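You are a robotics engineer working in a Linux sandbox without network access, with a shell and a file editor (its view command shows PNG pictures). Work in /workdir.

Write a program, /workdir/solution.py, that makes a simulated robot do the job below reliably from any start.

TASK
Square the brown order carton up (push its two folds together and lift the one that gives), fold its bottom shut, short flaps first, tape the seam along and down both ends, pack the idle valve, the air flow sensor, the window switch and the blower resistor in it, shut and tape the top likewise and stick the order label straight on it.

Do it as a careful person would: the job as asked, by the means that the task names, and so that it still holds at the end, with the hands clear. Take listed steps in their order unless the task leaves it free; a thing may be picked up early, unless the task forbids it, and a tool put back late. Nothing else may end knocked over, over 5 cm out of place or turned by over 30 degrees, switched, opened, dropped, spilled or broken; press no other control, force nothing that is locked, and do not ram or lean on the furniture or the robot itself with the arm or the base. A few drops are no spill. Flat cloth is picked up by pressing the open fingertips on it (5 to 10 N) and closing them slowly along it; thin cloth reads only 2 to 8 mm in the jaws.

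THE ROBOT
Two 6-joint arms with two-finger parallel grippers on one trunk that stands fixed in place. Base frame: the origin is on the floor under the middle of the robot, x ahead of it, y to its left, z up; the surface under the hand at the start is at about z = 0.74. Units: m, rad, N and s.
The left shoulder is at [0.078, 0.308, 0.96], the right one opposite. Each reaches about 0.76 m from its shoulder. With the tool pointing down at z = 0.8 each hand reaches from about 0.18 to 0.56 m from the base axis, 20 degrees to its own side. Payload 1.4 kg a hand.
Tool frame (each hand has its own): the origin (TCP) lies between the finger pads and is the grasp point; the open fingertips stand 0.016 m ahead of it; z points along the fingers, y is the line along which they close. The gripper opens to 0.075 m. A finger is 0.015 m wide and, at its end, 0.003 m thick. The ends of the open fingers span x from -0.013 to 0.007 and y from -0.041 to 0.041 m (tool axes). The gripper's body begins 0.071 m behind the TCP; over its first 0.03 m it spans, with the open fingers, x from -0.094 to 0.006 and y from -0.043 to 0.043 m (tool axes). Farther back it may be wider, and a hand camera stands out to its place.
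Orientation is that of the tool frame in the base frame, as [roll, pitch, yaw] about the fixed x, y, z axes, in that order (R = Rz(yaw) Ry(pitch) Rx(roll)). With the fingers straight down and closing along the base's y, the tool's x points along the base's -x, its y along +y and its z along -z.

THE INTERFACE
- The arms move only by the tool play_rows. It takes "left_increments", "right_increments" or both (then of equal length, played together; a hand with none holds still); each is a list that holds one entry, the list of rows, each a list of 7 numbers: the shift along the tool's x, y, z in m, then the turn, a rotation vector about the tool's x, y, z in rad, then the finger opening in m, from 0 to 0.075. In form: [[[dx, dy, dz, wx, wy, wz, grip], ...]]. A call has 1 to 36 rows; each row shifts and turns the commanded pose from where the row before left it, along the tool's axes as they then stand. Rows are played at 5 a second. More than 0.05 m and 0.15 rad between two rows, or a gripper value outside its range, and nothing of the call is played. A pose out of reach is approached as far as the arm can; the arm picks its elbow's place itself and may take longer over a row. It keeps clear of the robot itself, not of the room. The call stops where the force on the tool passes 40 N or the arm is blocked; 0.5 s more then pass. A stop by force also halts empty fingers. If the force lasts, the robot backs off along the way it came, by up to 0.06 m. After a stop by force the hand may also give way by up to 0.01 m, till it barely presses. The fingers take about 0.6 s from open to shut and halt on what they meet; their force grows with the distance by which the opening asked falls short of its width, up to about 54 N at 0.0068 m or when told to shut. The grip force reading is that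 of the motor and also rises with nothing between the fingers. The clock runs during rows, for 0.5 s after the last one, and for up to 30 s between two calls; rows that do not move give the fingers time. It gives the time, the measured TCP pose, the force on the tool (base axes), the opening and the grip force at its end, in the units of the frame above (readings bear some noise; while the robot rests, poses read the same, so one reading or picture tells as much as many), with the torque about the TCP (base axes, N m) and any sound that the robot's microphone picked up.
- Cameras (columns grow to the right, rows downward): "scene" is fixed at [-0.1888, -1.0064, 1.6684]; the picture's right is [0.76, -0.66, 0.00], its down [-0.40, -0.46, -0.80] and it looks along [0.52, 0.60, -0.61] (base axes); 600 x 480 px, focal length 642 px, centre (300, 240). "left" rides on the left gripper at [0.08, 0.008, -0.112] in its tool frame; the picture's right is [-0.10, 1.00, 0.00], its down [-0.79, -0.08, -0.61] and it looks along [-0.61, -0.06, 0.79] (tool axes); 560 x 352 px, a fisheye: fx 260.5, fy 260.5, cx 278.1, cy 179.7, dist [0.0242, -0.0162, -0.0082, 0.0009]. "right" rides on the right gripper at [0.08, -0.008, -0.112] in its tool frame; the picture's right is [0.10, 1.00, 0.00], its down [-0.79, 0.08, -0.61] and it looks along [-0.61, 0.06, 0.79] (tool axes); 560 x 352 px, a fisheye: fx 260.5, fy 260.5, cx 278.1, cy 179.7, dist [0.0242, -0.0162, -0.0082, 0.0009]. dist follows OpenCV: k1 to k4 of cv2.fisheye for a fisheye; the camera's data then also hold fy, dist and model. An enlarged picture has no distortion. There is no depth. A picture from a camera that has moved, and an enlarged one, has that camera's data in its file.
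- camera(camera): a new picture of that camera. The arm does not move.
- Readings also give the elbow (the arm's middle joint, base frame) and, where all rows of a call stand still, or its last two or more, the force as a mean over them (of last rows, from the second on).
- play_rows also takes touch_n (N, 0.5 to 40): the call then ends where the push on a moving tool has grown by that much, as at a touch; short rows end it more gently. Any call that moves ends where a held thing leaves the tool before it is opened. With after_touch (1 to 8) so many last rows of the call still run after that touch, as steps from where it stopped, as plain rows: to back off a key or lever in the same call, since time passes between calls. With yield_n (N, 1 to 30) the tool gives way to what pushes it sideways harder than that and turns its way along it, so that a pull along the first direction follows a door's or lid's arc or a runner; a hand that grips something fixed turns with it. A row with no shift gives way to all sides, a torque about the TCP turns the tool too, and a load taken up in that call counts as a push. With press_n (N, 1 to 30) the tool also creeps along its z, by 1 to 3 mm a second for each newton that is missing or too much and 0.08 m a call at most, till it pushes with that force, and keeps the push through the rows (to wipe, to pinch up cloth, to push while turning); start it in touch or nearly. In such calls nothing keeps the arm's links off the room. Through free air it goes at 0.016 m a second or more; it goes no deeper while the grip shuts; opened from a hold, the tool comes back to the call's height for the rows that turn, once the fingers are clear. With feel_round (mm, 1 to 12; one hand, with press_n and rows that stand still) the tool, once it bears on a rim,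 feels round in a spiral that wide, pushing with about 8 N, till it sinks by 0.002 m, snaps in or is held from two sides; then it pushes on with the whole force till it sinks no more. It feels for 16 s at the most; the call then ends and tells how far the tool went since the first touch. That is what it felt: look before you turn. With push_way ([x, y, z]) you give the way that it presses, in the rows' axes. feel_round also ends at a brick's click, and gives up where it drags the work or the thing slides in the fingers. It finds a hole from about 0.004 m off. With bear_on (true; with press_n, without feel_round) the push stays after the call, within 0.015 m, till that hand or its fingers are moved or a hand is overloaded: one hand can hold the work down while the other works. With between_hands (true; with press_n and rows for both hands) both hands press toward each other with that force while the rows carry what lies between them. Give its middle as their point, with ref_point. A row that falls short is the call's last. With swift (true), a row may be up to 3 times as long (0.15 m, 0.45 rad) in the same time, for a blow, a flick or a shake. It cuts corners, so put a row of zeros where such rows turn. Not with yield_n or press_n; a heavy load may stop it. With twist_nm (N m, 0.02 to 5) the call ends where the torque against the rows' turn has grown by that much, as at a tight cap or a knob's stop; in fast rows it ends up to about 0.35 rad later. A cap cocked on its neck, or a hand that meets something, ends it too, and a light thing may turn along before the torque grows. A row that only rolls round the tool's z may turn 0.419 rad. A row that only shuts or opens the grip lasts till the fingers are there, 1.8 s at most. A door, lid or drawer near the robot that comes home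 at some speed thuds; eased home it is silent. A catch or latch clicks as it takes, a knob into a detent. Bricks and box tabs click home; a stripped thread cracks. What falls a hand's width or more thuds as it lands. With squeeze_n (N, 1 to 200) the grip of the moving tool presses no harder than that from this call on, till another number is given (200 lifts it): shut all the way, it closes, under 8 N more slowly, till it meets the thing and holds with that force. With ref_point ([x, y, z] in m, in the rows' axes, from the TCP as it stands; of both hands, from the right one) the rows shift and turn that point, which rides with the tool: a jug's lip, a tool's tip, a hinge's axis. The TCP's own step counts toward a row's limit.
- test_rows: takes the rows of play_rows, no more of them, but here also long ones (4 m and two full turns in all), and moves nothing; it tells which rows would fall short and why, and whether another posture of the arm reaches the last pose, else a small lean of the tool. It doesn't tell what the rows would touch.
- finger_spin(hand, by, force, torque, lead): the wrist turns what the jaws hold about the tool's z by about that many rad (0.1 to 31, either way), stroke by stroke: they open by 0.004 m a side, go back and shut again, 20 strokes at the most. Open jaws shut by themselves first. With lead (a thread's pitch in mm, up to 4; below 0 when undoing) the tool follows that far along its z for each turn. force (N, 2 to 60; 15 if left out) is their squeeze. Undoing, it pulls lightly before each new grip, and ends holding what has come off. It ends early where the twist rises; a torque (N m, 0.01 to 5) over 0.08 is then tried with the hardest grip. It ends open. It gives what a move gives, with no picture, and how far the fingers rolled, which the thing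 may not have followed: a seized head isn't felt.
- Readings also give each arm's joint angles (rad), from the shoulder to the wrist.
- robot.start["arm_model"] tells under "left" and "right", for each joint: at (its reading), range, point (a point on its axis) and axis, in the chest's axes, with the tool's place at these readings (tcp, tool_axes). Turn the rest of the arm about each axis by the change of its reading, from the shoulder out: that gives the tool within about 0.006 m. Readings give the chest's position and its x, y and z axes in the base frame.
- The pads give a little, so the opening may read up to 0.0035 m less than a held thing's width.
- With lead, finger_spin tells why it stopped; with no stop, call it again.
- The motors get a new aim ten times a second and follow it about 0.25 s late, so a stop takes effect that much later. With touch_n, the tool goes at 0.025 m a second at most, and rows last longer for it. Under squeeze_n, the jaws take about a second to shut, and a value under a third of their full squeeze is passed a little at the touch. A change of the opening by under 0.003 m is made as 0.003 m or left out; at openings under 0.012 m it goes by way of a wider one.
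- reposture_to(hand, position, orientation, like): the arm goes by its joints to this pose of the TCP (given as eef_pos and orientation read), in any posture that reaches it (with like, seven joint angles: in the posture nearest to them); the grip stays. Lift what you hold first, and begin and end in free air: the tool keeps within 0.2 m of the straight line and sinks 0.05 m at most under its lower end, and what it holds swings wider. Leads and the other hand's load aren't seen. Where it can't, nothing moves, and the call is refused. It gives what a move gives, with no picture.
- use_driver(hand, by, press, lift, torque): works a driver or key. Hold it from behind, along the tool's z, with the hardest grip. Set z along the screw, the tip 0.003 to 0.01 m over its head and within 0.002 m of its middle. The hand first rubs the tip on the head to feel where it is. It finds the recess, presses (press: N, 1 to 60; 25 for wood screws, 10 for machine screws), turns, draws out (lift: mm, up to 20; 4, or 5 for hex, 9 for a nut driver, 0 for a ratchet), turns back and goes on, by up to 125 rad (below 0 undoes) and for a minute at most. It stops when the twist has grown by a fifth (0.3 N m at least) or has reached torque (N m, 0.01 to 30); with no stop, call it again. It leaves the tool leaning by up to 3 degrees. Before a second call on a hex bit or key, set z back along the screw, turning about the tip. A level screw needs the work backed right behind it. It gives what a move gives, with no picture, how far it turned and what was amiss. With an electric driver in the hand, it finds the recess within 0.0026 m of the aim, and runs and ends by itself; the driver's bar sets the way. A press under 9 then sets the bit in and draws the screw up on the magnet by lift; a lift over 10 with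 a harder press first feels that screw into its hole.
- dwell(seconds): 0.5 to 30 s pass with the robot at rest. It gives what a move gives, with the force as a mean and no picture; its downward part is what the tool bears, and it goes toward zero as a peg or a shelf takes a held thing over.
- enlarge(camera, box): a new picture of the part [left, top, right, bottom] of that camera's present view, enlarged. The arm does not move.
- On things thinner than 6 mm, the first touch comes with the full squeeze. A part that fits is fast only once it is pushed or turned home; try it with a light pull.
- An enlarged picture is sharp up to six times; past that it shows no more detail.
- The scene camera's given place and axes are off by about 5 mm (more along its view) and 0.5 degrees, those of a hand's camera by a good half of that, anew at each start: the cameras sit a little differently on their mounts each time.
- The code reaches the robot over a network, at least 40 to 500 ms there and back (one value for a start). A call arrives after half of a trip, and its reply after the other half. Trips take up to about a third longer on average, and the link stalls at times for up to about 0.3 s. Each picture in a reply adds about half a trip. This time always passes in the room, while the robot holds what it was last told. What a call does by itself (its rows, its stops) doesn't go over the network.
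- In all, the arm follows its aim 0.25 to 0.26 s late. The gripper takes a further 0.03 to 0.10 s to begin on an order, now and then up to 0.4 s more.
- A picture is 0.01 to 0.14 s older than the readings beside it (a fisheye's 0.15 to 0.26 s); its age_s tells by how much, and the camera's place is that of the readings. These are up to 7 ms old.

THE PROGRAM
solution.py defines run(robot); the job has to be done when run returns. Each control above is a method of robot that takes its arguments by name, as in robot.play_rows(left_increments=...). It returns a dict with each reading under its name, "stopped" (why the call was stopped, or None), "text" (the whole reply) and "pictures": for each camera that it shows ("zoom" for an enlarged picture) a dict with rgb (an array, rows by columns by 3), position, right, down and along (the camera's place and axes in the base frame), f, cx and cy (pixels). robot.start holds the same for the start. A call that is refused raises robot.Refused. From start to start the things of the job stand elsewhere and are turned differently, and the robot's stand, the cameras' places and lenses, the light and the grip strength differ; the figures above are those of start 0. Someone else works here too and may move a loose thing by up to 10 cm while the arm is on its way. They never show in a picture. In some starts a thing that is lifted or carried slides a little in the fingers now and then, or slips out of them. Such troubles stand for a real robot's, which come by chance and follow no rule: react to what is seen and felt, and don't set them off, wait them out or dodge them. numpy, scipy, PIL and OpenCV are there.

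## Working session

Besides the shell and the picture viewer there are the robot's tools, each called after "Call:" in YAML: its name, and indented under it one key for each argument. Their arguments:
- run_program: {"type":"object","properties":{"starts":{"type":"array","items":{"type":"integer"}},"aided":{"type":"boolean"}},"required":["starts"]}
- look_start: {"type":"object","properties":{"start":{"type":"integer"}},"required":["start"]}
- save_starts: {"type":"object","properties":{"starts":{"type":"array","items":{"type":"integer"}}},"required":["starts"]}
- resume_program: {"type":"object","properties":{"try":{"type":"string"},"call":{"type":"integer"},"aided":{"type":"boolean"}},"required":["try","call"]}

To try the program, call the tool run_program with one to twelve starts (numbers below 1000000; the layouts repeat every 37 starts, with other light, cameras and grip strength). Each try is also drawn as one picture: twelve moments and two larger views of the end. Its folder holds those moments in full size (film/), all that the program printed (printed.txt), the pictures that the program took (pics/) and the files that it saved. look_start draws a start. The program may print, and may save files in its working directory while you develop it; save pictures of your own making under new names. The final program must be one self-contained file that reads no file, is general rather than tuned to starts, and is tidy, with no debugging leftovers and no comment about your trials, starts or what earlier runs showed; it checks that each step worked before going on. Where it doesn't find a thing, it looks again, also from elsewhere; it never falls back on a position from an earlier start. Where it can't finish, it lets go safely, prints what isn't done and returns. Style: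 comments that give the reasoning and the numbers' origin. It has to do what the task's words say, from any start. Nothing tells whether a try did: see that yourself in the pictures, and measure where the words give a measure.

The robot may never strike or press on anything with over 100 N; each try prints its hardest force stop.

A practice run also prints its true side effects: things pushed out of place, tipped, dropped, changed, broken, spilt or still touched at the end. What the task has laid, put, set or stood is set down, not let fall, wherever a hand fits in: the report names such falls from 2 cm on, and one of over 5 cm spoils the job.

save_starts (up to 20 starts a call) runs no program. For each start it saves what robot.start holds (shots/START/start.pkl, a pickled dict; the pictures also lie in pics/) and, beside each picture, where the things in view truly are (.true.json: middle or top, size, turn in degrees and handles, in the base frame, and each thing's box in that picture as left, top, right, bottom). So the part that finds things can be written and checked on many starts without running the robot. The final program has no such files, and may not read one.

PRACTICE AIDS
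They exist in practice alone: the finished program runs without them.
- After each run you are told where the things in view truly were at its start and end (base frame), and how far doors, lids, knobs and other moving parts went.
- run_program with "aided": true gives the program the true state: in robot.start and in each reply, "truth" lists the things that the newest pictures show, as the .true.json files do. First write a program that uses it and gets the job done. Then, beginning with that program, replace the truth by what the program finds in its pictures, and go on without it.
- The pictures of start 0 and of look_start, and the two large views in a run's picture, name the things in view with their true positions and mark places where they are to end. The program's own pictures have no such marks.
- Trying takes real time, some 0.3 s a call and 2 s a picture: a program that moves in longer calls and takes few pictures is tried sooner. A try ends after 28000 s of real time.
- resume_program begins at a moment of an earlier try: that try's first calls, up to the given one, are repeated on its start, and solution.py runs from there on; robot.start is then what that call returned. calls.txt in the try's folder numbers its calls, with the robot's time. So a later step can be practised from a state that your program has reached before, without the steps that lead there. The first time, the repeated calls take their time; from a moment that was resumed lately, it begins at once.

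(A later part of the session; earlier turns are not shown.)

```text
truly, parts that move: brown order carton front bottom flap turns from 90 (shut) to 0 (open) degrees: 0 at the start, -6.1 to 90.6 on the way, 90 at the end; brown order carton left bottom flap turns from 90 (shut) to 0 (open) degrees: 0 at the start, -1.5 to 116.5 on the way, 89.7 at the end; brown order carton back bottom flap turns from 90 (shut) to 0 (open) degrees: 0 at the start, -7.6 to 90.3 on the way, 90 at the end; brown order carton left wall turns from 90 (shut) to 0 (open) degrees: 2 at the start, 2 to 135 on the way, 88.9 at the end; brown order carton back wall turns from 90 (shut) to 0 (open) degrees: 178 at the start, 45 to 178 on the way, 91.1 at the end; brown order carton left top flap turns from 90 (shut) to 0 (open) degrees: 0 at the start, 0 to 111.5 on the way, 89.9 at the end; brown order carton front top flap turns from 90 (shut) to 0 (open) degrees: 0 at the start, -4.7 to 90.3 on the way, 90.2 at the end; brown order carton back top flap turns from 90 (shut) to 0 (open) degrees: 0 at the start, -3.5 to 90.3 on the way, 89.9 at the end
   57 s: done finding the things
  126 s: done making room
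  219 s: done squaring the carton up
  256 s: the left jaws have not got the thing (gap 0.0332 m)
  309 s: the left jaws have not got the thing (gap 0.0335 m)
  365 s: the left jaws have not got the thing (gap 0.0329 m)
  417 s: the left jaws have not got the thing (gap 0.0335 m)
  471 s: the left jaws have not got the thing (gap 0.0335 m)
  528 s: the left jaws have not got the thing (gap 0.0335 m)
  601 s: done standing it up
  831 s: done folding the bottom
 1067 s: the seam is not taped yet
 1300 s: the seam is not taped yet
 1505 s: the seam is not taped yet
 1704 s: the seam is not taped yet
 1895 s: done taping the bottom
 2017 s: done turning it over
 2440 s: done packing the parts
 2626 s: done folding the top
 2875 s: the seam is not taped yet
 3079 s: the seam is not taped yet
 3258 s: done taping the top
 3310 s: done putting the tape gun back
 3386 s: the label does not hang in the jaws
 3491 s: done laying the label on
 3570 s: done pressing the label down

start 192: the program ran to its end; ended at 2045 s after 861 calls; force stops 0; side effects: none; picture: runs/124_start192/film.png
truly, at the start (base frame, m): brown order carton middle [0.531, -0.285, 0.735], turned -94.0 degrees; idle valve middle [0.547, 0.054, 0.752], turned 69.0 degrees; brown order carton inside top [0.487, -0.282, 0.822], turned -94.0 degrees; air flow sensor middle [0.49, -0.086, 0.747], turned -179.0 degrees; window switch middle [0.432, 0.034, 0.749], turned 156.0 degrees; blower resistor middle [0.586, -0.106, 0.749], turned -73.0 degrees; order label middle [0.75, -0.051, 0.809], turned -101.0 degrees; brown order carton left bottom flap middle [0.444, -0.243, 0.742], turned to 0.0 degrees (shut 90.0, open 0.0); brown order carton front bottom flap middle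 [0.438, -0.278, 0.735], turned to 0.0 degrees (shut 90.0, open 0.0); brown order carton left wall middle [0.534, -0.25, 0.742], turned to 2.0 degrees (shut 90.0, open 0.0); brown order carton back bottom flap middle [0.425, -0.447, 0.745], turned to 0.0 degrees (shut 90.0, open 0.0); brown order carton right bottom flap middle [0.427, -0.483, 0.738], turned to -0.0 degrees (shut 90.0, open 0.0); brown order carton back wall middle [0.519, -0.454, 0.745], turned to 178.0 degrees (shut 90.0, open 0.0); brown order carton left top flap middle [0.624, -0.256, 0.742], turned to 0.0 degrees (shut 90.0, open 0.0); brown order carton front top flap middle [0.625, -0.292, 0.735], turned to 0.0 degrees (shut 90.0, open 0.0); brown order carton right wall middle [0.516, -0.49, 0.738], turned to 2.0 degrees (shut 90.0, open 0.0)
truly, at the end (base frame, m): brown order carton middle [0.595, -0.109, 0.786], turned -43.0 degrees; order label middle [0.571, -0.147, 0.838], turned -133.0 degrees
truly, parts that move: brown order carton left bottom flap turns from 90 (shut) to 0 (open) degrees: 0 at the start, 0 to 123 on the way, 89.7 at the end; brown order carton front bottom flap turns from 90 (shut) to 0 (open) degrees: 0 at the start, -2 to 90.3 on the way, 90 at the end; brown order carton left wall turns from 90 (shut) to 0 (open) degrees: 2 at the start, 2 to 135 on the way, 90.1 at the end; brown order carton back bottom flap turns from 90 (shut) to 0 (open) degrees: 0 at the start, -11 to 90.3 on the way, 90 at the end; brown order carton right bottom flap turns from 90 (shut) to 0 (open) degrees: -0 at the start, -0.8 to 151.9 on the way, 89.7 at the end; brown order carton back wall turns from 90 (shut) to 0 (open) degrees: 178 at the start, 45 to 178 on the way, 89.9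 at the end; brown order carton left top flap turns from 90 (shut) to 0 (open) degrees: 0 at the start, -0.2 to 117 on the way, 90 at the end; brown order carton front top flap turns from 90 (shut) to 0 (open) degrees: 0 at the start, -0.8 to 90.3 on the way, 90.3 at the end
   55 s: done finding the things
  149 s: done making room
  241 s: the carton has got away
  360 s: done squaring the carton up
  549 s: done standing it up
  713 s: done folding the bottom
  924 s: done taping the bottom
 1060 s: done turning it over
 1421 s: done packing the parts
 1603 s: done folding the top
 1775 s: done taping the top
 1876 s: done putting the tape gun back
 1956 s: done laying the label on
 2032 s: done pressing the label down

start 193: the program ran to its end; ended at 2552 s after 1053 calls; force stops 0; side effects: none; picture: runs/124_start193/film.png
truly, at the start (base frame, m): brown order carton middle [0.485, -0.24, 0.733], turned -91.0 degrees; idle valve middle [0.395, 0.047, 0.749], turned -75.0 degrees; brown order carton inside top [0.441, -0.24, 0.819], turned -91.0 degrees; air flow sensor middle [0.4, 0.161, 0.744], turned 162.0 degrees; window switch middle [0.595, 0.12, 0.746], turned -79.0 degrees; blower resistor middle [0.499, 0.108, 0.746], turned 59.0 degrees; order label middle [0.639, 0.003, 0.806], turned -91.0 degrees; brown order carton left bottom flap middle [0.396, -0.204, 0.74], turned to 0.0 degrees (shut 90.0, open 0.0); brown order carton front bottom flap middle [0.391, -0.239, 0.733], turned to 0.0 degrees (shut 90.0, open 0.0); brown order carton left wall middle [0.486, -0.205, 0.74], turned to 2.0 degrees (shut 90.0, open 0.0); brown order carton back bottom flap middle [0.389, -0.409, 0.743], turned to 0.0 degrees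 (shut 90.0, open 0.0); brown order carton left top flap middle [0.576, -0.206, 0.74], turned to 0.0 degrees (shut 90.0, open 0.0); brown order carton right bottom flap middle [0.392, -0.444, 0.736], turned to -0.0 degrees (shut 90.0, open 0.0); brown order carton front top flap middle [0.579, -0.242, 0.733], turned to 0.0 degrees (shut 90.0, open 0.0); brown order carton back wall middle [0.483, -0.41, 0.743], turned to 178.0 degrees (shut 90.0, open 0.0); brown order carton right wall middle [0.482, -0.445, 0.736], turned to 2.0 degrees (shut 90.0, open 0.0)
truly, at the end (base frame, m): brown order carton middle [0.555, -0.148, 0.783], turned -51.0 degrees; order label middle [0.524, -0.179, 0.836], turned -140.0 degrees; brown order carton back top flap middle [0.456, -0.232, 0.834], turned to 90.1 degrees (shut 90.0, open 0.0); brown order carton back wall middle [0.422, -0.26, 0.783], turned to 91.1 degrees (shut 90.0, open 0.0)
truly, parts that move: brown order carton left bottom flap turns from 90 (shut) to 0 (open) degrees: 0 at the start, 0 to 119.6 on the way, 89.7 at the end; brown order carton front bottom flap turns from 90 (shut) to 0 (open) degrees: 0 at the start, -3.7 to 90.4 on the way, 90 at the end; brown order carton left wall turns from 90 (shut) to 0 (open) degrees: 2 at the start, 2 to 135 on the way, 88.9 at the end; brown order carton back bottom flap turns from 90 (shut) to 0 (open) degrees: 0 at the start, -32.3 to 90.3 on the way, 90 at the end; brown order carton left top flap turns from 90 (shut) to 0 (open) degrees: 0 at the start, 0 to 120.6 on the way, 90 at the end; brown order carton right bottom flap turns from 90 (shut) to 0 (open) degrees: -0 at the start, -1.4 to 156.2 on the way, 89.7 at the end; brown order carton front top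 flap turns from 90 (shut) to 0 (open) degrees: 0 at the start, -2.2 to 90.3 on the way, 90.3 at the end; brown order carton back wall turns from 90 (shut) to 0 (open) degrees: 178 at the start, 45 to 178 on the way, 91.1 at the end
   56 s: done finding the things
  117 s: done making room
  250 s: done squaring the carton up
  328 s: done standing it up
  505 s: done folding the bottom
  754 s: the seam is not taped yet
  966 s: the seam is not taped yet
 1177 s: the seam is not taped yet
 1381 s: done taping the bottom
 1407 s: the right arm finds no clear way
 1591 s: done turning it over
 1641 s: a part has been moved
 1991 s: done packing the parts
 2143 s: done folding the top
 2322 s: done taping the top
 2379 s: done putting the tape gun back
 2460 s: done laying the label on
 2538 s: done pressing the label down

start 194: the program ran to its end; ended at 1693 s after 792 calls; force stops 0; side effects: none; picture: runs/124_start194/film.png
truly, at the start (base frame, m): brown order carton middle [0.534, -0.067, 0.735], turned -119.0 degrees; idle valve middle [0.454, 0.135, 0.751], turned -101.0 degrees; brown order carton inside top [0.495, -0.045, 0.822], turned -119.0 degrees; air flow sensor middle [0.344, 0.07, 0.746], turned -163.0 degrees; window switch middle [0.444, 0.298, 0.749], turned -78.0 degrees; blower resistor middle [0.337, 0.301, 0.748], turned 7.0 degrees; order label middle [0.582, 0.2, 0.808], turned -95.0 degrees; brown order carton back bottom flap middle [0.37, -0.17, 0.745], turned to 0.0 degrees (shut 90.0, open 0.0); brown order carton right bottom flap middle [0.356, -0.203, 0.738], turned to -0.0 degrees (shut 90.0, open 0.0); brown order carton front bottom flap middle [0.452, -0.022, 0.735], turned to 0.0 degrees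 (shut 90.0, open 0.0); brown order carton left bottom flap middle [0.472, 0.007, 0.742], turned to 0.0 degrees (shut 90.0, open 0.0); label feeder middle [0.608, 0.197, 0.771], turned -95.0 degrees; brown order carton back wall middle [0.452, -0.216, 0.745], turned to 178.0 degrees (shut 90.0, open 0.0); brown order carton left wall middle [0.551, -0.036, 0.742], turned to 2.0 degrees (shut 90.0, open 0.0); brown order carton back top flap middle [0.534, -0.261, 0.745], turned to 0.0 degrees (shut 90.0, open 0.0)
truly, at the end (base frame, m): brown order carton middle [0.456, -0.228, 0.785], turned 148.0 degrees; order label middle [0.533, -0.123, 0.838], turned -121.0 degrees
truly, parts that move: brown order carton back bottom flap turns from 90 (shut) to 0 (open) degrees: 0 at the start, -9.4 to 90.4 on the way, 90 at the end; brown order carton right bottom flap turns from 90 (shut) to 0 (open) degrees: -0 at the start, -0 to 119.6 on the way, 89.7 at the end; brown order carton front bottom flap turns from 90 (shut) to 0 (open) degrees: 0 at the start, -0.2 to 90.3 on the way, 90 at the end; brown order carton left bottom flap turns from 90 (shut) to 0 (open) degrees: 0 at the start, -1.4 to 156.2 on the way, 89.7 at the end; brown order carton back wall turns from 90 (shut) to 0 (open) degrees: 178 at the start, 45 to 178 on the way, 87.9 at the end; brown order carton left wall turns from 90 (shut) to 0 (open) degrees: 2 at the start, 2 to 135 on the way, 92.1 at the end; brown order carton back top flap turns from 90 (shut) to 0 (open) degrees: 0 at the start, -2.3 to 90.3 on the way, 90.2 at the end; brown order carton right wall turns from 90 (shut) to 0 (open) degrees: 2 at the start, 2 to 94 on the way, 92.1 at the end
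   48 s: done finding the things
   48 s: done making room
  183 s: done squaring the carton up
  256 s: done standing it up
  383 s: done folding the bottom
  572 s: the seam is not taped yet
  721 s: done taping the bottom
  853 s: done turning it over
  948 s: a part has been moved
 1202 s: done packing the parts
 1337 s: done folding the top
 1493 s: done taping the top
 1538 s: done putting the tape gun back
 1613 s: done laying the label on
 1682 s: done pressing the label down

start 195: the program ran to its end; ended at 1781 s after 735 calls; force stops 0; side effects: none; picture: runs/124_start195/film.png
truly, at the start (base frame, m): brown order carton middle [0.478, -0.214, 0.74], turned -54.0 degrees; idle valve middle [0.491, 0.044, 0.756], turned -6.0 degrees; brown order carton inside top [0.442, -0.24, 0.826], turned -54.0 degrees; air flow sensor middle [0.372, -0.018, 0.751], turned -130.0 degrees; window switch middle [0.361, 0.134, 0.753], turned 146.0 degrees; blower resistor middle [0.467, 0.156, 0.753], turned 75.0 degrees; order label middle [0.607, 0.078, 0.813], turned -59.0 degrees; brown order carton left bottom flap middle [0.384, -0.238, 0.746], turned to 0.0 degrees (shut 90.0, open 0.0); brown order carton front bottom flap middle [0.402, -0.268, 0.74], turned to 0.0 degrees (shut 90.0, open 0.0); brown order carton left wall middle [0.457, -0.185, 0.746], turned to 2.0 degrees (shut 90.0, open 0.0); brown order carton left top flap middle [0.53, -0.132, 0.746], turned to 0.0 degrees (shut 90.0, open 0.0); brown order carton front top flap middle [0.554, -0.159, 0.74], turned to 0.0 degrees (shut 90.0, open 0.0); brown order carton back bottom flap middle [0.501, -0.406, 0.749], turned to 0.0 degrees (shut 90.0, open 0.0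); brown order carton back wall middle [0.577, -0.351, 0.749], turned to 178.0 degrees (shut 90.0, open 0.0); brown order carton right bottom flap middle [0.525, -0.432, 0.743], turned to -0.0 degrees (shut 90.0, open 0.0); brown order carton back top flap middle [0.653, -0.297, 0.749], turned to 0.0 degrees (shut 90.0, open 0.0)
truly, at the end (base frame, m): brown order carton middle [0.567, -0.147, 0.79], turned -48.0 degrees; order label middle [0.532, -0.172, 0.843], turned -137.0 degrees; brown order carton back top flap middle [0.47, -0.233, 0.841], turned to 90.2 degrees (shut 90.0, open 0.0); brown order carton back wall middle [0.438, -0.262, 0.79], turned to 90.1 degrees (shut 90.0, open 0.0); brown order carton right top flap middle [0.555, -0.263, 0.837], turned to 90.0 degrees (shut 90.0, open 0.0)
truly, parts that move: brown order carton left bottom flap turns from 90 (shut) to 0 (open) degrees: 0 at the start, 0 to 122.9 on the way, 89.7 at the end; brown order carton front bottom flap turns from 90 (shut) to 0 (open) degrees: 0 at the start, -0.1 to 90.4 on the way, 90 at the end; brown order carton left wall turns from 90 (shut) to 0 (open) degrees: 2 at the start, 2 to 135 on the way, 89.9 at the end; brown order carton left top flap turns from 90 (shut) to 0 (open) degrees: 0 at the start, -0.1 to 118 on the way, 89.9 at the end; brown order carton front top flap turns from 90 (shut) to 0 (open) degrees: 0 at the start, -1 to 90.3 on the way, 90.2 at the end; brown order carton back bottom flap turns from 90 (shut) to 0 (open) degrees: 0 at the start, -14.8 to 90.3 on the way, 90 at the end; brown order carton back wall turns from 90 (shut) to 0 (open) degrees: 178 at the start, 45 to 178 on the way, 90.1 at the end; brown order carton right bottom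 flap turns from 90 (shut) to 0 (open) degrees: -0 at the start, -1.3 to 156.8 on the way, 89.7 at the end
   55 s: done finding the things
  122 s: done making room
  312 s: done squaring the carton up
  357 s: done standing it up
  518 s: done folding the bottom
  733 s: done taping the bottom
  820 s: done turning it over
  927 s: a part has been moved
 1224 s: done packing the parts
 1388 s: done folding the top
 1563 s: done taping the top
 1612 s: done putting the tape gun back
 1689 s: done laying the label on
 1767 s: done pressing the label down

start 196: the program ran to its end; ended at 1659 s after 715 calls; force stops 0; side effects: none; picture: runs/124_start196/film.png
truly, at the start (base frame, m): brown order carton middle [0.446, -0.122, 0.744], turned -113.0 degrees; idle valve middle [0.317, 0.288, 0.76], turned -8.0 degrees; brown order carton inside top [0.405, -0.105, 0.831], turned -113.0 degrees; air flow sensor middle [0.34, 0.121, 0.755], turned 77.0 degrees; window switch middle [0.432, 0.141, 0.758], turned 38.0 degrees; blower resistor middle [0.427, 0.254, 0.757], turned 156.0 degrees; order label middle [0.578, 0.154, 0.817], turned -54.0 degrees; brown order carton front bottom flap middle [0.36, -0.086, 0.744], turned to 0.0 degrees (shut 90.0, open 0.0); brown order carton left bottom flap middle [0.377, -0.055, 0.751], turned to 0.0 degrees (shut 90.0, open 0.0); brown order carton back bottom flap middle [0.294, -0.243, 0.754], turned to 0.0 degrees (shut 90.0, open 0.0); brown order carton right bottom flap middle [0.284, -0.277, 0.747], turned to -0.0 degrees (shut 90.0, open 0.0); brown order carton left wall middle [0.46, -0.09, 0.751], turned to 2.0 degrees (shut 90.0, open 0.0); brown order carton back wall middle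 [0.381, -0.279, 0.754], turned to 178.0 degrees (shut 90.0, open 0.0); brown order carton right wall middle [0.367, -0.312, 0.747], turned to 2.0 degrees (shut 90.0, open 0.0); brown order carton front top flap middle [0.533, -0.158, 0.744], turned to 0.0 degrees (shut 90.0, open 0.0); brown order carton left top flap middle [0.543, -0.124, 0.751], turned to 0.0 degrees (shut 90.0, open 0.0)
truly, at the end (base frame, m): order label middle [0.396, -0.234, 0.847], turned -154.0 degrees; brown order carton back top flap middle [0.394, -0.238, 0.845], turned to 90.2 degrees (shut 90.0, open 0.0); brown order carton right top flap middle [0.466, -0.29, 0.841], turned to 90.0 degrees (shut 90.0, open 0.0); brown order carton back wall middle [0.355, -0.257, 0.795], turned to 90.9 degrees (shut 90.0, open 0.0); brown order carton right wall middle [0.485, -0.329, 0.795], turned to 89.1 degrees (shut 90.0, open 0.0); brown order carton front top flap middle [0.472, -0.199, 0.845], turned to 90.2 degrees (shut 90.0, open 0.0); brown order carton left top flap middle [0.4, -0.147, 0.841], turned to 89.9 degrees (shut 90.0, open 0.0)
truly, parts that move: brown order carton front bottom flap turns from 90 (shut) to 0 (open) degrees: 0 at the start, -3.7 to 90.4 on the way, 90 at the end; brown order carton left bottom flap turns from 90 (shut) to 0 (open) degrees: 0 at the start, 0 to 119.7 on the way, 89.7 at the end; brown order carton back bottom flap turns from 90 (shut) to 0 (open) degrees: 0 at the start, -14.2 to 90.3 on the way, 90 at the end; brown order carton right bottom flap turns from 90 (shut) to 0 (open) degrees: -0 at the start, -1.2 to 156.3 on the way, 89.7 at the end; brown order carton left wall turns from 90 (shut) to 0 (open) degrees: 2 at the start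, 2 to 135 on the way, 89.1 at the end; brown order carton back wall turns from 90 (shut) to 0 (open) degrees: 178 at the start, 45 to 178 on the way, 90.9 at the end; brown order carton right wall turns from 90 (shut) to 0 (open) degrees: 2 at the start, 2 to 135 on the way, 89.1 at the end; brown order carton front top flap turns from 90 (shut) to 0 (open) degrees: 0 at the start, -0.8 to 90.3 on the way, 90.2 at the end
   50 s: done finding the things
   50 s: done making room
  183 s: done squaring the carton up
  255 s: done standing it up
  418 s: done folding the bottom
  628 s: done taping the bottom
  761 s: done turning it over
 1107 s: done packing the parts
 1283 s: done folding the top
 1451 s: done taping the top
 1507 s: done putting the tape gun back
 1576 s: done laying the label on
 1648 s: done pressing the label down

start 197: the program ran to its end; ended at 1724 s after 800 calls; force stops 0; side effects: idle valve was let fall 2 cm into its place; picture: runs/124_start197/film.png
truly, at the start (base frame, m): brown order carton middle [0.462, 0.012, 0.739], turned -80.0 degrees; idle valve middle [0.483, 0.214, 0.755], turned 80.0 degrees; brown order carton inside top [0.418, 0.004, 0.825], turned -80.0 degrees; air flow sensor middle [0.234, 0.353, 0.75], turned 81.0 degrees; window switch middle [0.346, 0.389, 0.752], turned 45.0 degrees; blower resistor middle [0.275, 0.27, 0.752], turned 174.0 degrees; order label middle [0.566, 0.279, 0.812], turned -80.0 degrees; brown order carton left bottom flap middle [0.367, 0.03, 0.746], turned to 0.0 degrees (shut 90.0, open 0.0); brown order carton front bottom flap middle [0.37, -0.005, 0.739], turned to 0.0 degrees (shut 90.0, open 0.0); brown order carton back bottom flap middle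 [0.4, -0.172, 0.749], turned to 0.0 degrees (shut 90.0, open 0.0); brown order carton left wall middle [0.456, 0.046, 0.746], turned to 2.0 degrees (shut 90.0, open 0.0); brown order carton back wall middle [0.492, -0.155, 0.749], turned to 178.0 degrees (shut 90.0, open 0.0); brown order carton left top flap middle [0.544, 0.062, 0.746], turned to 0.0 degrees (shut 90.0, open 0.0); brown order carton front top flap middle [0.554, 0.028, 0.739], turned to 0.0 degrees (shut 90.0, open 0.0); label feeder middle [0.592, 0.284, 0.774], turned -80.0 degrees; brown order carton back top flap middle [0.584, -0.139, 0.749], turned to 0.0 degrees (shut 90.0, open 0.0)
truly, at the end (base frame, m): brown order carton middle [0.564, -0.113, 0.789], turned -50.0 degrees; order label middle [0.472, -0.19, 0.842], turned -138.0 degrees; brown order carton back top flap middle [0.466, -0.199, 0.84], turned to 90.2 degrees (shut 90.0, open 0.0); brown order carton back wall middle [0.433, -0.227, 0.789], turned to 90.9 degrees (shut 90.0, open 0.0); label feeder middle [0.592, 0.284, 0.774], turned -80.0 degrees
truly, parts that move: brown order carton left bottom flap turns from 90 (shut) to 0 (open) degrees: 0 at the start, 0 to 119.3 on the way, 89.7 at the end; brown order carton front bottom flap turns from 90 (shut) to 0 (open) degrees: 0 at the start, -3.5 to 90.3 on the way, 90 at the end; brown order carton back bottom flap turns from 90 (shut) to 0 (open) degrees: 0 at the start, -19.1 to 90.3 on the way, 90 at the end; brown order carton left wall turns from 90 (shut) to 0 (open) degrees: 2 at the start, 2 to 135 on the way, 89.1 at the end; brown order carton back wall turns from 90 (shut) to 0 (open) degrees: 178 at the start, 45 to 178 on the way, 90.9 at the end;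 brown order carton left top flap turns from 90 (shut) to 0 (open) degrees: 0 at the start, 0 to 118.3 on the way, 90 at the end; brown order carton front top flap turns from 90 (shut) to 0 (open) degrees: 0 at the start, -1.1 to 90.3 on the way, 90.2 at the end; brown order carton back top flap turns from 90 (shut) to 0 (open) degrees: 0 at the start, -3.5 to 90.4 on the way, 90.2 at the end
   49 s: done finding the things
  103 s: done making room
  225 s: done squaring the carton up
  271 s: done standing it up
  444 s: done folding the bottom
  590 s: done taping the bottom
  688 s: done turning it over
 1063 s: done packing the parts
 1229 s: done folding the top
 1380 s: the seam is not taped yet
 1526 s: done taping the top
 1571 s: done putting the tape gun back
 1639 s: done laying the label on
 1712 s: done pressing the label down

start 198: the program ran to its end; ended at 1855 s after 805 calls; force stops 0; side effects: none; picture: runs/124_start198/film.png
truly, at the start (base frame, m): idle valve middle [0.489, 0.065, 0.752], turned -88.0 degrees; brown order carton inside top [0.495, -0.147, 0.823], turned -110.0 degrees; air flow sensor middle [0.387, 0.046, 0.747], turned -154.0 degrees; window switch middle [0.405, 0.131, 0.75], turned 2.0 degrees; blower resistor middle [0.454, 0.225, 0.749], turned -27.0 degrees; order label middle [0.649, 0.154, 0.81], turned -90.0 degrees; brown order carton back bottom flap middle [0.39, -0.289, 0.746], turned to 0.0 degrees (shut 90.0, open 0.0); brown order carton front bottom flap middle [0.449, -0.13, 0.736], turned to 0.0 degrees (shut 90.0, open 0.0); brown order carton left bottom flap middle [0.465, -0.098, 0.743], turned to 0.0 degrees (shut 90.0, open 0.0); brown order carton right bottom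 flap middle [0.382, -0.323, 0.739], turned to -0.0 degrees (shut 90.0, open 0.0); brown order carton back wall middle [0.478, -0.322, 0.746], turned to 178.0 degrees (shut 90.0, open 0.0); brown order carton left wall middle [0.549, -0.129, 0.743], turned to 2.0 degrees (shut 90.0, open 0.0); label feeder middle [0.675, 0.154, 0.772], turned -90.0 degrees; brown order carton right wall middle [0.466, -0.355, 0.739], turned to 2.0 degrees (shut 90.0, open 0.0); brown order carton back top flap middle [0.566, -0.354, 0.746], turned to 0.0 degrees (shut 90.0, open 0.0); brown order carton front top flap middle [0.625, -0.195, 0.736], turned to 0.0 degrees (shut 90.0, open 0.0)
truly, at the end (base frame, m): brown order carton middle [0.44, -0.207, 0.787], turned 132.0 degrees; order label middle [0.478, -0.176, 0.839], turned -138.0 degrees; brown order carton front top flap middle [0.473, -0.178, 0.837], turned to 90.3 degrees (shut 90.0, open 0.0)
truly, parts that move: brown order carton back bottom flap turns from 90 (shut) to 0 (open) degrees: 0 at the start, -8.8 to 90.4 on the way, 90 at the end; brown order carton front bottom flap turns from 90 (shut) to 0 (open) degrees: 0 at the start, 0 to 90.3 on the way, 90 at the end; brown order carton left bottom flap turns from 90 (shut) to 0 (open) degrees: 0 at the start, -1.2 to 157.6 on the way, 89.7 at the end; brown order carton right bottom flap turns from 90 (shut) to 0 (open) degrees: -0 at the start, -0 to 117.9 on the way, 89.7 at the end; brown order carton back wall turns from 90 (shut) to 0 (open) degrees: 178 at the start, 45 to 178 on the way, 89.9 at the end; brown order carton left wall turns from 90 (shut) to 0 (open) degrees: 2 at the start, 2 to 135 on the way, 90.1 at the end; brown order carton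 right wall turns from 90 (shut) to 0 (open) degrees: 2 at the start, 2 to 135 on the way, 90.1 at the end; brown order carton back top flap turns from 90 (shut) to 0 (open) degrees: 0 at the start, -1.3 to 90.3 on the way, 90.2 at the end
   53 s: done finding the things
   53 s: done making room
  149 s: done squaring the carton up
  229 s: done standing it up
  418 s: done folding the bottom
  620 s: done taping the bottom
  730 s: done turning it over
  914 s: stopped in row 5 (right hand): the held thing left the tool; the commanded pose is now the measured one
 1077 s: done packing the parts
 1195 s: the right long flap is stuck
 1480 s: done folding the top
 1642 s: done taping the top
 1691 s: done putting the tape gun back
 1769 s: done laying the label on
 1842 s: done pressing the label down

start 199: the program ran to its end; ended at 2332 s after 1086 calls; force stops 0; side effects: none; picture: runs/124_start199/film.png
truly, at the start (base frame, m): brown order carton middle [0.333, -0.273, 0.738], turned -97.0 degrees; idle valve middle [0.416, -0.047, 0.754], turned -144.0 degrees; brown order carton inside top [0.288, -0.267, 0.825], turned -97.0 degrees; air flow sensor middle [0.311, 0.061, 0.749], turned 147.0 degrees; window switch middle [0.268, -0.033, 0.752], turned 87.0 degrees; blower resistor middle [0.498, 0.081, 0.751], turned 161.0 degrees; order label middle [0.572, -0.132, 0.811], turned -73.0 degrees; brown order carton left wall middle [0.337, -0.238, 0.745], turned to 2.0 degrees (shut 90.0, open 0.0); brown order carton back wall middle [0.312, -0.442, 0.748], turned to 178.0 degrees (shut 90.0, open 0.0); brown order carton front bottom flap middle [0.24, -0.261, 0.738], turned to 0.0 degrees (shut 90.0, open 0.0); brown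 order carton left bottom flap middle [0.248, -0.227, 0.745], turned to 0.0 degrees (shut 90.0, open 0.0); brown order carton back bottom flap middle [0.219, -0.43, 0.748], turned to 0.0 degrees (shut 90.0, open 0.0); brown order carton front top flap middle [0.426, -0.285, 0.738], turned to 0.0 degrees (shut 90.0, open 0.0); brown order carton left top flap middle [0.426, -0.249, 0.745], turned to 0.0 degrees (shut 90.0, open 0.0); brown order carton back top flap middle [0.405, -0.453, 0.748], turned to 0.0 degrees (shut 90.0, open 0.0); label feeder middle [0.597, -0.124, 0.774], turned -73.0 degrees
truly, at the end (base frame, m): brown order carton middle [0.444, -0.261, 0.788], turned -44.0 degrees; order label middle [0.412, -0.29, 0.841], turned -134.0 degrees; brown order carton back top flap middle [0.353, -0.355, 0.839], turned to 90.2 degrees (shut 90.0, open 0.0); brown order carton right top flap middle [0.44, -0.378, 0.832], turned to 94.3 degrees (shut 90.0, open 0.0); brown order carton left top flap middle [0.327, -0.268, 0.835], turned to 89.9 degrees (shut 90.0, open 0.0); brown order carton back wall middle [0.323, -0.386, 0.789], turned to 90.4 degrees (shut 90.0, open 0.0); brown order carton front top flap middle [0.414, -0.292, 0.839], turned to 90.2 degrees (shut 90.0, open 0.0); brown order carton left wall middle [0.296, -0.238, 0.789], turned to 89.6 degrees (shut 90.0, open 0.0)
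truly, parts that move: brown order carton left wall turns from 90 (shut) to 0 (open) degrees: 2 at the start, 2 to 134.9 on the way, 89.6 at the end; brown order carton back wall turns from 90 (shut) to 0 (open) degrees: 178 at the start, 45.1 to 178 on the way, 90.4 at the end; brown order carton front bottom flap turns from 90 (shut) to 0 (open) degrees: 0 at the start, -3.6 to 90.3 on the way, 90 at the end; brown order carton left bottom flap turns from 90 (shut) to 0 (open) degrees: 0 at the start, 0 to 120.9 on the way, 89.7 at the end; brown order carton back bottom flap turns from 90 (shut) to 0 (open) degrees: 0 at the start, -11.4 to 90.3 on the way, 90 at the end; brown order carton front top flap turns from 90 (shut) to 0 (open) degrees: 0 at the start, -16.2 to 90.3 on the way, 90.2 at the end; brown order carton left top flap turns from 90 (shut) to 0 (open) degrees: 0 at the start, -1.5 to 116.6 on the way, 89.9 at the end; brown order carton back top flap turns from 90 (shut) to 0 (open) degrees: 0 at the start, -22.9 to 90.3 on the way, 90.2 at the end
   47 s: done finding the things
  106 s: done making room
  238 s: done squaring the carton up
  287 s: done standing it up
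  485 s: done folding the bottom
  695 s: the seam is not taped yet
  889 s: done taping the bottom
 1005 s: done turning it over
 1287 s: done packing the parts
 1319 s: a short flap is stuck
 1605 s: done folding the top
 1776 s: the seam is not taped yet
 1943 s: the seam is not taped yet
 2109 s: done taping the top
 2157 s: done putting the tape gun back
 2250 s: done laying the label on
 2319 s: done pressing the label down

start 200: the program ran to its end; ended at 1887 s after 794 calls; force stops 0; side effects: none; picture: runs/124_start200/film.png
truly, at the start (base frame, m): brown order carton middle [0.497, -0.097, 0.746], turned -64.0 degrees; idle valve middle [0.569, 0.194, 0.762], turned 118.0 degrees; brown order carton inside top [0.457, -0.117, 0.833], turned -64.0 degrees; air flow sensor middle [0.426, 0.071, 0.757], turned 23.0 degrees; window switch middle [0.494, 0.312, 0.76], turned 48.0 degrees; blower resistor middle [0.618, 0.099, 0.759], turned -144.0 degrees; order label middle [0.717, 0.214, 0.819], turned -45.0 degrees; brown order carton left bottom flap middle [0.401, -0.105, 0.753], turned to 0.0 degrees (shut 90.0, open 0.0); brown order carton front bottom flap middle [0.412, -0.138, 0.746], turned to 0.0 degrees (shut 90.0, open 0.0); brown order carton left wall middle [0.482, -0.066, 0.753], turned to 2.0 degrees (shut 90.0, open 0.0); brown order carton back bottom flap middle [0.486, -0.291, 0.756], turned to 0.0 degrees (shut 90.0, open 0.0); brown order carton back wall middle [0.571, -0.25, 0.756], turned to 178.0 degrees (shut 90.0, open 0.0); brown order carton left top flap middle [0.563, -0.026, 0.753], turned to 0.0 degrees (shut 90.0, open 0.0); brown order carton front top flap middle [0.581, -0.056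, 0.746], turned to 0.0 degrees (shut 90.0, open 0.0); brown order carton back top flap middle [0.655, -0.209, 0.756], turned to 0.0 degrees (shut 90.0, open 0.0)
truly, at the end (base frame, m): brown order carton middle [0.582, -0.038, 0.797], turned -34.0 degrees; order label middle [0.55, -0.076, 0.849], turned -126.0 degrees
truly, parts that move: brown order carton left bottom flap turns from 90 (shut) to 0 (open) degrees: 0 at the start, 0 to 118.1 on the way, 89.7 at the end; brown order carton front bottom flap turns from 90 (shut) to 0 (open) degrees: 0 at the start, -1 to 90.3 on the way, 90 at the end; brown order carton left wall turns from 90 (shut) to 0 (open) degrees: 2 at the start, 2 to 135 on the way, 91.5 at the end; brown order carton back bottom flap turns from 90 (shut) to 0 (open) degrees: 0 at the start, -8.5 to 90.3 on the way, 90 at the end; brown order carton back wall turns from 90 (shut) to 0 (open) degrees: 178 at the start, 45 to 178 on the way, 88.5 at the end; brown order carton left top flap turns from 90 (shut) to 0 (open) degrees: 0 at the start, 0 to 117.5 on the way, 89.9 at the end; brown order carton front top flap turns from 90 (shut) to 0 (open) degrees: 0 at the start, -6.1 to 90.3 on the way, 90.2 at the end; brown order carton back top flap turns from 90 (shut) to 0 (open) degrees: 0 at the start, -3.5 to 90.5 on the way, 90.1 at the end
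   55 s: done finding the things
   55 s: done making room
  201 s: done squaring the carton up
  248 s: done standing it up
  402 s: done folding the bottom
  662 s: done taping the bottom
  831 s: done turning it over
 1059 s: a part has been moved
 1279 s: done packing the parts
 1434 s: done folding the top
 1621 s: done taping the top
 1711 s: done putting the tape gun back
 1800 s: done laying the label on
 1874 s: done pressing the label down
```

```bash
cd /workdir; pkill -f dry_bg; cmp solution.py tmp/final_C.py && echo same; cat dev/ends.py; python3 dev/ends.py 124; tail -50 tmp/dry13.txt
```

```text
same
import cv2,glob,sys,numpy as np
ims=[]
for d in sorted(glob.glob('runs/%s_start*'%sys.argv[1])):
    im=cv2.imread(sorted(glob.glob(d+'/film/*.png'))[-1])[:340,110:530]; im=im.copy(); cv2.putText(im,d[-3:],(5,25),0,0.8,(0,255,255),2); ims.append(im)
ims+=[ims[0]*0]*(-len(ims)%4)
cv2.imwrite('tmp/ends.png',np.vstack([np.hstack(ims[i:i+4]) for i in range(0,len(ims),4)]))
0: DRAG2:6, workplR 2.5, workplR 3.6, workplR 3.6, workplR 3.0, workplR 3.0, squeezR 4.0, workplR 3.0, workplR 3.0, SHOVE13, SHOVE13, SHOVE13, workplR 3.4, workplR 3.0, DRAG1:6, lay_reL 3.5, workplR 3.0, DRAG1:6, lay_reR 7.7, workplR 2.1, stowR 3.1, workplR 2.1, stowR 2.8, workplR 2.1, stowR 3.2, lay_reL 3.9, pack_nR 2.3, squeezR 3.4 => ok (sim 1356 cpu 172)
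1: DRAG2:6, squeezR 3.5, SHOVE13, SHOVE13, lay_reL 2.6, stowR 3.0, lay_reL 3.1, stowR 2.5, stowR 2.1, lay_reL 3.2, stowR 3.4, squeezR 3.3 => ok (sim 1328 cpu 162)
2: squeezR 3.4, SHOVE13, workplR 3.2, workplR 3.1, stowR 3.2, SHOVE13, SHOVE13, lay_reL 3.2, lay_reR 3.1, stowR 2.5, lay_reL 2.3, stowR 3.6, squeezR 3.4 => ok (sim 1326 cpu 116)
3: workplR 3.3, workplR 3.3, workplR 2.8, workplR 2.8, squeezR 3.4, workplR 2.8, workplR 2.8, SHOVE13, SHOVE13, workplR 7.5, workplR 7.3, DRAG1:6, lay_reR 3.2, workplR 7.3, workplR 7.3, stowR 2.9, workplR 7.3, lay_reR 3.0, workplR 3.2, SHOVE13, workplR 3.1, SHOVE13, workplR 3.1, DRAG1:6, lay_reR 3.3, workplR 3.1, stowR 3.0, workplR 3.1, lay_reR 2.8, workplR 2.5, workplR 2.4, squeezR 3.3, workplR 2.4, workplR 2.4 => ok (sim 1386 cpu 182)
4: lay_guR 3.6, DRAG2:6, workplR 5.5, lay_reR 4.3, workplR 2.2, workplR 2.2, squeezR 3.5, SHOVE13, SHOVE13, SHOVE13, workplR 3.5, workplR 3.1, DRAG1:6, dragR 4.2, lay_reR 6.1, LOW(set_down r -0.10), workplR 2.3, workplR 2.3, workplR 2.3, pack_nR 2.2, stowR 4.4, workplR 2.3, stowR 2.9, workplR 2.3, lay_reL 3.3, workplR 2.3, stowR 3.8, workplR 2.3, squeezR 3.3, workplR 2.3, workplR 2.3 => ok (sim 1436 cpu 241)
5: DRAG2:6, workplR 2.1, workplR 2.1, squeezR 3.4, DRAG1:14, SHOVE13, SHOVE13, workplR 5.5, workplR 5.3, pack_nR 2.1, stowR 2.6, workplR 5.3, lay_reR 3.0, workplR 5.3, workplR 5.3, lay_reR 3.0, workplR 3.2, stowR 3.1, workplR 2.3, SHOVE13, workplR 2.2, SHOVE13, workplR 2.1, lay_reL 5.3, workplR 2.1, stowR 2.4, workplR 2.1, squeezR 3.3, workplR 2.1, workplR 2.1, DRAG1:14, SHOVE13, fetch_L 2.3 => ok (sim 1427 cpu 227)
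6: squeezR 3.4, SHOVE13, SHOVE13, workplR 3.4, workplR 3.0, workplR 3.0, workplR 3.0, stowR 2.6, workplR 3.0, lay_reL 2.4, workplR 3.0, stowR 2.7, workplR 3.0, lay_reL 3.0, workplR 2.8, stowR 2.4, workplR 2.8, squeezR 3.3, workplR 2.8, workplR 2.8, MISSED(left arm cannot reach in worker>one>let_go) => ok (sim 1376 cpu 183)
7: DRAG1:14, lay_guR 4.9, DRAG2:6, open_cR 3.5, open_cL 3.5, workplR 3.4, workplR 8.2, lay_reR 2.2, workplR 6.7, DRAG1:6, lay_reL 3.6, workplR 3.5, workplR 3.5, workplR 2.9, workplR 2.9, squeezR 4.4, workplR 2.9, workplR 2.9, LOW(shove r -0.02), SHOVE13, SHOVE13, SHOVE13, workplR 2.6, workplR 2.3, stowR 3.7, workplR 2.3, lay_reL 2.9, workplR 2.3, stowR 4.1, workplR 2.3, lay_reR 2.8, workplR 2.1, stowR 2.9, workplR 2.1, lay_reL 5.3, squeezR 3.8, DRAG1:14 => ok (sim 1436 cpu 180)
8: lay_guR 2.1, DRAG2:6, squeezR 3.8, SHOVE13, SHOVE13, SHOVE13, stowR 3.6, lay_reL 3.0, stowR 3.9, lay_reL 2.5, stowR 2.9, lay_reL 3.3, squeezR 3.5 => ok (sim 1341 cpu 115)
9: DRAG2:6, carry_R 2.1, squeezR 3.7, SHOVE13, SHOVE13, stowR 3.0, lay_reL 3.1, stowR 2.3, lay_reL 3.0, lay_reL 2.4, stowR 3.4, squeezR 3.5 => ok (sim 1322 cpu 186)
10: lay_guR 7.0, DRAG2:6, squeezR 3.7, SHOVE13, SHOVE13, stowR 3.1, lay_reL 3.1, stowR 2.8, lay_reL 2.7, stowR 3.2, lay_reL 2.9, squeezR 3.4 => ok (sim 1350 cpu 175)
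11: DRAG2:6, workplR 2.3, workplR 2.3, workplR 2.3, squeezR 3.4, SHOVE13, SHOVE13, SHOVE13, workplR 3.6, workplR 3.3, workplR 3.3, lay_reL 2.1, workplR 3.3, stowR 2.6, workplR 3.3, workplR 3.3, stowR 2.3, workplR 3.3, lay_reL 3.1, workplR 3.3, stowR 2.4, workplR 3.3, squeezR 3.3, workplR 3.3, workplR 3.3, MISSED(left arm cannot reach in worker>one>let_go) => ok (sim 1403 cpu 258)
12: DRAG2:6, squeezR 3.9, LOW(face r -0.01), SHOVE13, lay_reL 3.2, stowR 2.1, lay_reL 2.1, stowR 4.0, lay_reL 3.0, stowR 3.5, lay_reL 5.9, stowR 2.1, squeezR 3.8 => ok (sim 1318 cpu 185)
13: DRAG2:6, squeezR 3.5, SHOVE13, SHOVE13, lay_reL 2.1, stowR 2.6, lay_reL 3.0, stowR 2.4, lay_reL 2.3, stowR 3.4, squeezR 3.3 => ok (sim 1314 cpu 180)
14: DRAG2:6, workplR 2.4, workplR 2.4, squeezR 3.4, SHOVE13, SHOVE13, workplR 4.5, workplR 4.3, workplR 4.2, stowR 2.5, workplR 4.2, stowR 3.1, workplR 4.2, lay_reL 3.0, workplR 4.2, stowR 2.4, workplR 4.2, squeezR 3.3, workplR 4.2, workplR 4.2, SHOVE13 => ok (sim 1347 cpu 229)
15: DRAG2:6, squeezR 3.8, SHOVE13, SHOVE13, lay_reL 3.1, stowR 3.0, lay_reL 3.2, stowR 2.3, lay_reL 3.0, stowR 3.4, lay_reL 5.0, squeezR 3.5 => ok (sim 1377 cpu 175)
16: lay_guR 3.6, DRAG2:6, workplR 3.9, workplR 3.9, lay_reR 3.1, workplR 2.1, workplR 2.1, carry_R 10.0, workplR 2.2, squeezR 3.5, SHOVE13, SHOVE13, workplR 3.4, workplR 3.2, workplR 3.2, stowR 2.6, workplR 3.2, lay_reR 2.9, workplR 3.2, stowR 2.9, workplR 3.2, lay_reR 6.6, LOW(set_down r -0.00), stowR 2.4, SHOVE13, SHOVE13, SHOVE13, squeezR 3.5, SHOVE13, SHOVE13, MISSED(left arm cannot reach in worker>one>let_go) => ok (sim 1493 cpu 215)
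17: DRAG2:6, squeezR 3.7, SHOVE13, lay_reL 3.0, stowR 2.9, lay_reL 3.2, stowR 2.1, lay_reL 3.2, stowR 3.5, lay_reL 3.2, stowR 2.1, squeezR 3.8 => ok (sim 1313 cpu 124)
18: squeezR 3.5, SHOVE13, SHOVE13, workplR 2.9, workplR 2.6, DRAG1:6, lay_reL 4.6, workplR 2.6, stowR 3.3, workplR 2.6, lay_reR 3.1, stowR 3.4, lay_reL 2.8, stowR 3.1, lay_reL 5.1, SHOVE13, stowR 2.2, SHOVE13, squeezR 3.4 => ok (sim 1355 cpu 154)
19: DRAG2:6, squeezR 3.6, SHOVE13, SHOVE13, pack_nR 2.1, stowR 4.4, lay_reL 2.9, stowR 2.2, lay_reL 2.6, stowR 3.6, squeezR 3.4 => ok (sim 1270 cpu 100)
20: squeezR 3.7, SHOVE13, SHOVE13, lay_reL 2.8, stowR 3.0, lay_reL 3.0, stowR 2.5, lay_reL 3.1, stowR 3.4, lay_reL 4.7, stowR 2.1, squeezR 3.4 => ok (sim 1307 cpu 98)
21: carry_L 3.1, squeezR 3.4, SHOVE13, SHOVE13, workplR 4.2, workplR 4.0, lay_reL 3.0, workplR 4.0, workplR 4.0, stowR 3.6, workplR 4.0, stowR 2.4, workplR 4.0, workplR 4.0, stowR 2.4, workplR 4.0, squeezR 3.3, workplR 4.0, workplR 4.0 => ok (sim 1332 cpu 122)
22: squeezR 3.7, SHOVE13, stowR 3.0, lay_reL 3.1, stowR 2.4, lay_reL 2.3, stowR 3.1, squeezR 3.4 => ok (sim 1202 cpu 88)
23: DRAG2:6, DRAG2:6, squeezR 3.9, SHOVE13, stowR 3.0, lay_reL 3.1, stowR 2.3, lay_reL 2.9, stowR 3.4, lay_reL 3.0, squeezR 3.5 => ok (sim 1319 cpu 84)
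24: squeezR 3.9, SHOVE13, SHOVE13, lay_reL 3.5, pack_nR 2.2, stowR 4.1, lay_reL 3.0, stowR 3.9, lay_reL 4.0, stowR 3.0, lay_reL 6.7, squeezR 3.4 => ok (sim 1324 cpu 79)
25: DRAG2:6, workplR 3.9, lay_reR 5.3, squeezR 3.9, SHOVE13, SHOVE13, DRAG1:6, lay_reL 4.2, stowR 3.7, stowR 4.1, lay_reL 4.2, stowR 2.9, lay_reR 3.6, squeezR 3.8 => ok (sim 1337 cpu 101)
26: DRAG2:6, squeezR 3.9, SHOVE13, SHOVE13, stowR 4.2, lay_reL 3.0, stowR 2.3, lay_reL 2.8, lay_reL 2.5, stowR 3.4, squeezR 3.5 => ok (sim 1320 cpu 96)
27: workplR 2.1, workplR 2.1, workplR 2.1, squeezR 4.7, SHOVE13, SHOVE13, DRAG1:6, lay_reL 5.2, LOW(set_down l -0.10), stowR 4.2, lay_reL 3.2, stowR 2.3, lay_reL 2.9, stowR 3.4, lay_reL 3.2, squeezR 3.5 => ok (sim 1311 cpu 86)
28: squeezR 3.7, SHOVE13, SHOVE13, lay_reL 2.7, stowR 3.0, lay_reL 3.2, stowR 2.5, lay_reL 3.1, stowR 3.4, lay_reL 4.3, LOW(set_down l -0.01), stowR 3.2, squeezR 3.4 => ok (sim 1352 cpu 79)
29: DRAG2:6, workplR 3.1, workplR 4.4, workplR 4.4, workplR 4.0, workplR 4.0, squeezR 4.0, workplR 4.0, workplR 4.0, SHOVE13, SHOVE13, workplR 3.8, workplR 3.6, DRAG1:6, lay_reR 5.2, workplR 4.0, workplR 3.6, stowR 4.0, workplR 3.6, pack_nR 2.4, stowR 5.7, lay_reL 2.4, stowR 3.0, lay_reL 4.3, workplR 2.7, pack_nR 2.4, stowR 2.1, SHOVE13, SHOVE13, squeezR 4.7 => ok (sim 1394 cpu 118)
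30: lay_guR 3.4, DRAG2:6, squeezR 5.1, SHOVE13, SHOVE13, lay_reL 3.2, stowR 3.6, lay_reL 3.5, stowR 2.9, lay_reL 3.0, stowR 3.7, squeezR 4.7 => ok (sim 1334 cpu 76)
31: DRAG2:6, squeezR 3.7, SHOVE13, SHOVE13, workplR 2.4, workplR 2.1, workplR 2.1, stowR 2.6, LOW(set_down r -0.03), workplR 2.1, lay_reL 2.9, workplR 2.1, stowR 2.5, workplR 2.1, lay_reL 3.1, stowR 3.7, squeezR 3.3 => ok (sim 1330 cpu 99)
32: DRAG2:6, workplR 2.3, workplR 3.6, workplR 3.6, workplR 3.1, workplR 3.1, squeezR 3.5, workplR 3.1, workplR 3.1, SHOVE13, SHOVE13, workplR 6.9, workplR 6.7, stowR 3.5, workplR 4.3, SHOVE13, workplR 4.3, lay_reR 3.0, MISSED(right arm finds no clear way in lay_ready>take_part>_rt), NOWAY([ 0.33 -0.36  0.86] q[-30  -5 145  15  22  37] mate 75 ball 18 {'carton': -6}), NOWAY([ 0.3  -0.06  0.83] q[ 37  25 110  44   0  76] mate 65 ball 0 {'parts': 29}), workplR 4.3, pack_nR 2.8, workplR 4.3, lay_reL 2.9, workplR 4.3, stowR 3.4, workplR 4.3, lay_reL 3.0, workplR 4.3, stowR 2.4, workplR 4.3, squeezR 3.3, workplR 4.3, workplR 4.3 => ok (sim 1457 cpu 123)
33: open_cR 5.6, open_cL 5.6, squeezR 3.5, SHOVE13, SHOVE13, workplR 2.5, workplR 2.2, lay_reL 3.0, workplR 2.2, workplR 2.2, stowR 2.7, workplR 2.2, lay_reL 2.1, workplR 2.2, stowR 2.3, workplR 2.2, lay_reR 4.3, workplR 2.1, stowR 2.4, workplR 2.1, squeezR 3.3, workplR 2.1 => ok (sim 1299 cpu 107)
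34: workplR 6.2, lay_reR 4.0, squeezR 4.0, SHOVE13, SHOVE13, lay_reL 3.1, lay_reL 2.1, stowR 3.4, stowR 2.6, lay_reL 2.6, stowR 3.8, squeezR 3.4 => ok (sim 1295 cpu 77)
35: DRAG2:6, squeezR 3.5, SHOVE13, SHOVE13, workplR 3.0, workplR 2.6, lay_reL 3.1, workplR 2.6, workplR 2.6, lay_reL 2.2, workplR 2.6, stowR 2.8, workplR 2.6, lay_reL 3.0, workplR 2.6, stowR 2.5, workplR 2.6, lay_reR 4.3, stowR 3.7, SHOVE13, squeezR 3.5 => ok (sim 1421 cpu 113)
36: DRAG2:6, squeezR 3.4, SHOVE13, SHOVE13, workplR 2.9, workplR 2.7, workplR 2.7, stowR 2.6, workplR 2.6, stowR 2.9, workplR 2.6, lay_reL 3.1, workplR 2.6, stowR 2.4, workplR 2.6, squeezR 3.3, workplR 2.6, workplR 2.6, SHOVE13 => ok (sim 1352 cpu 97)
```

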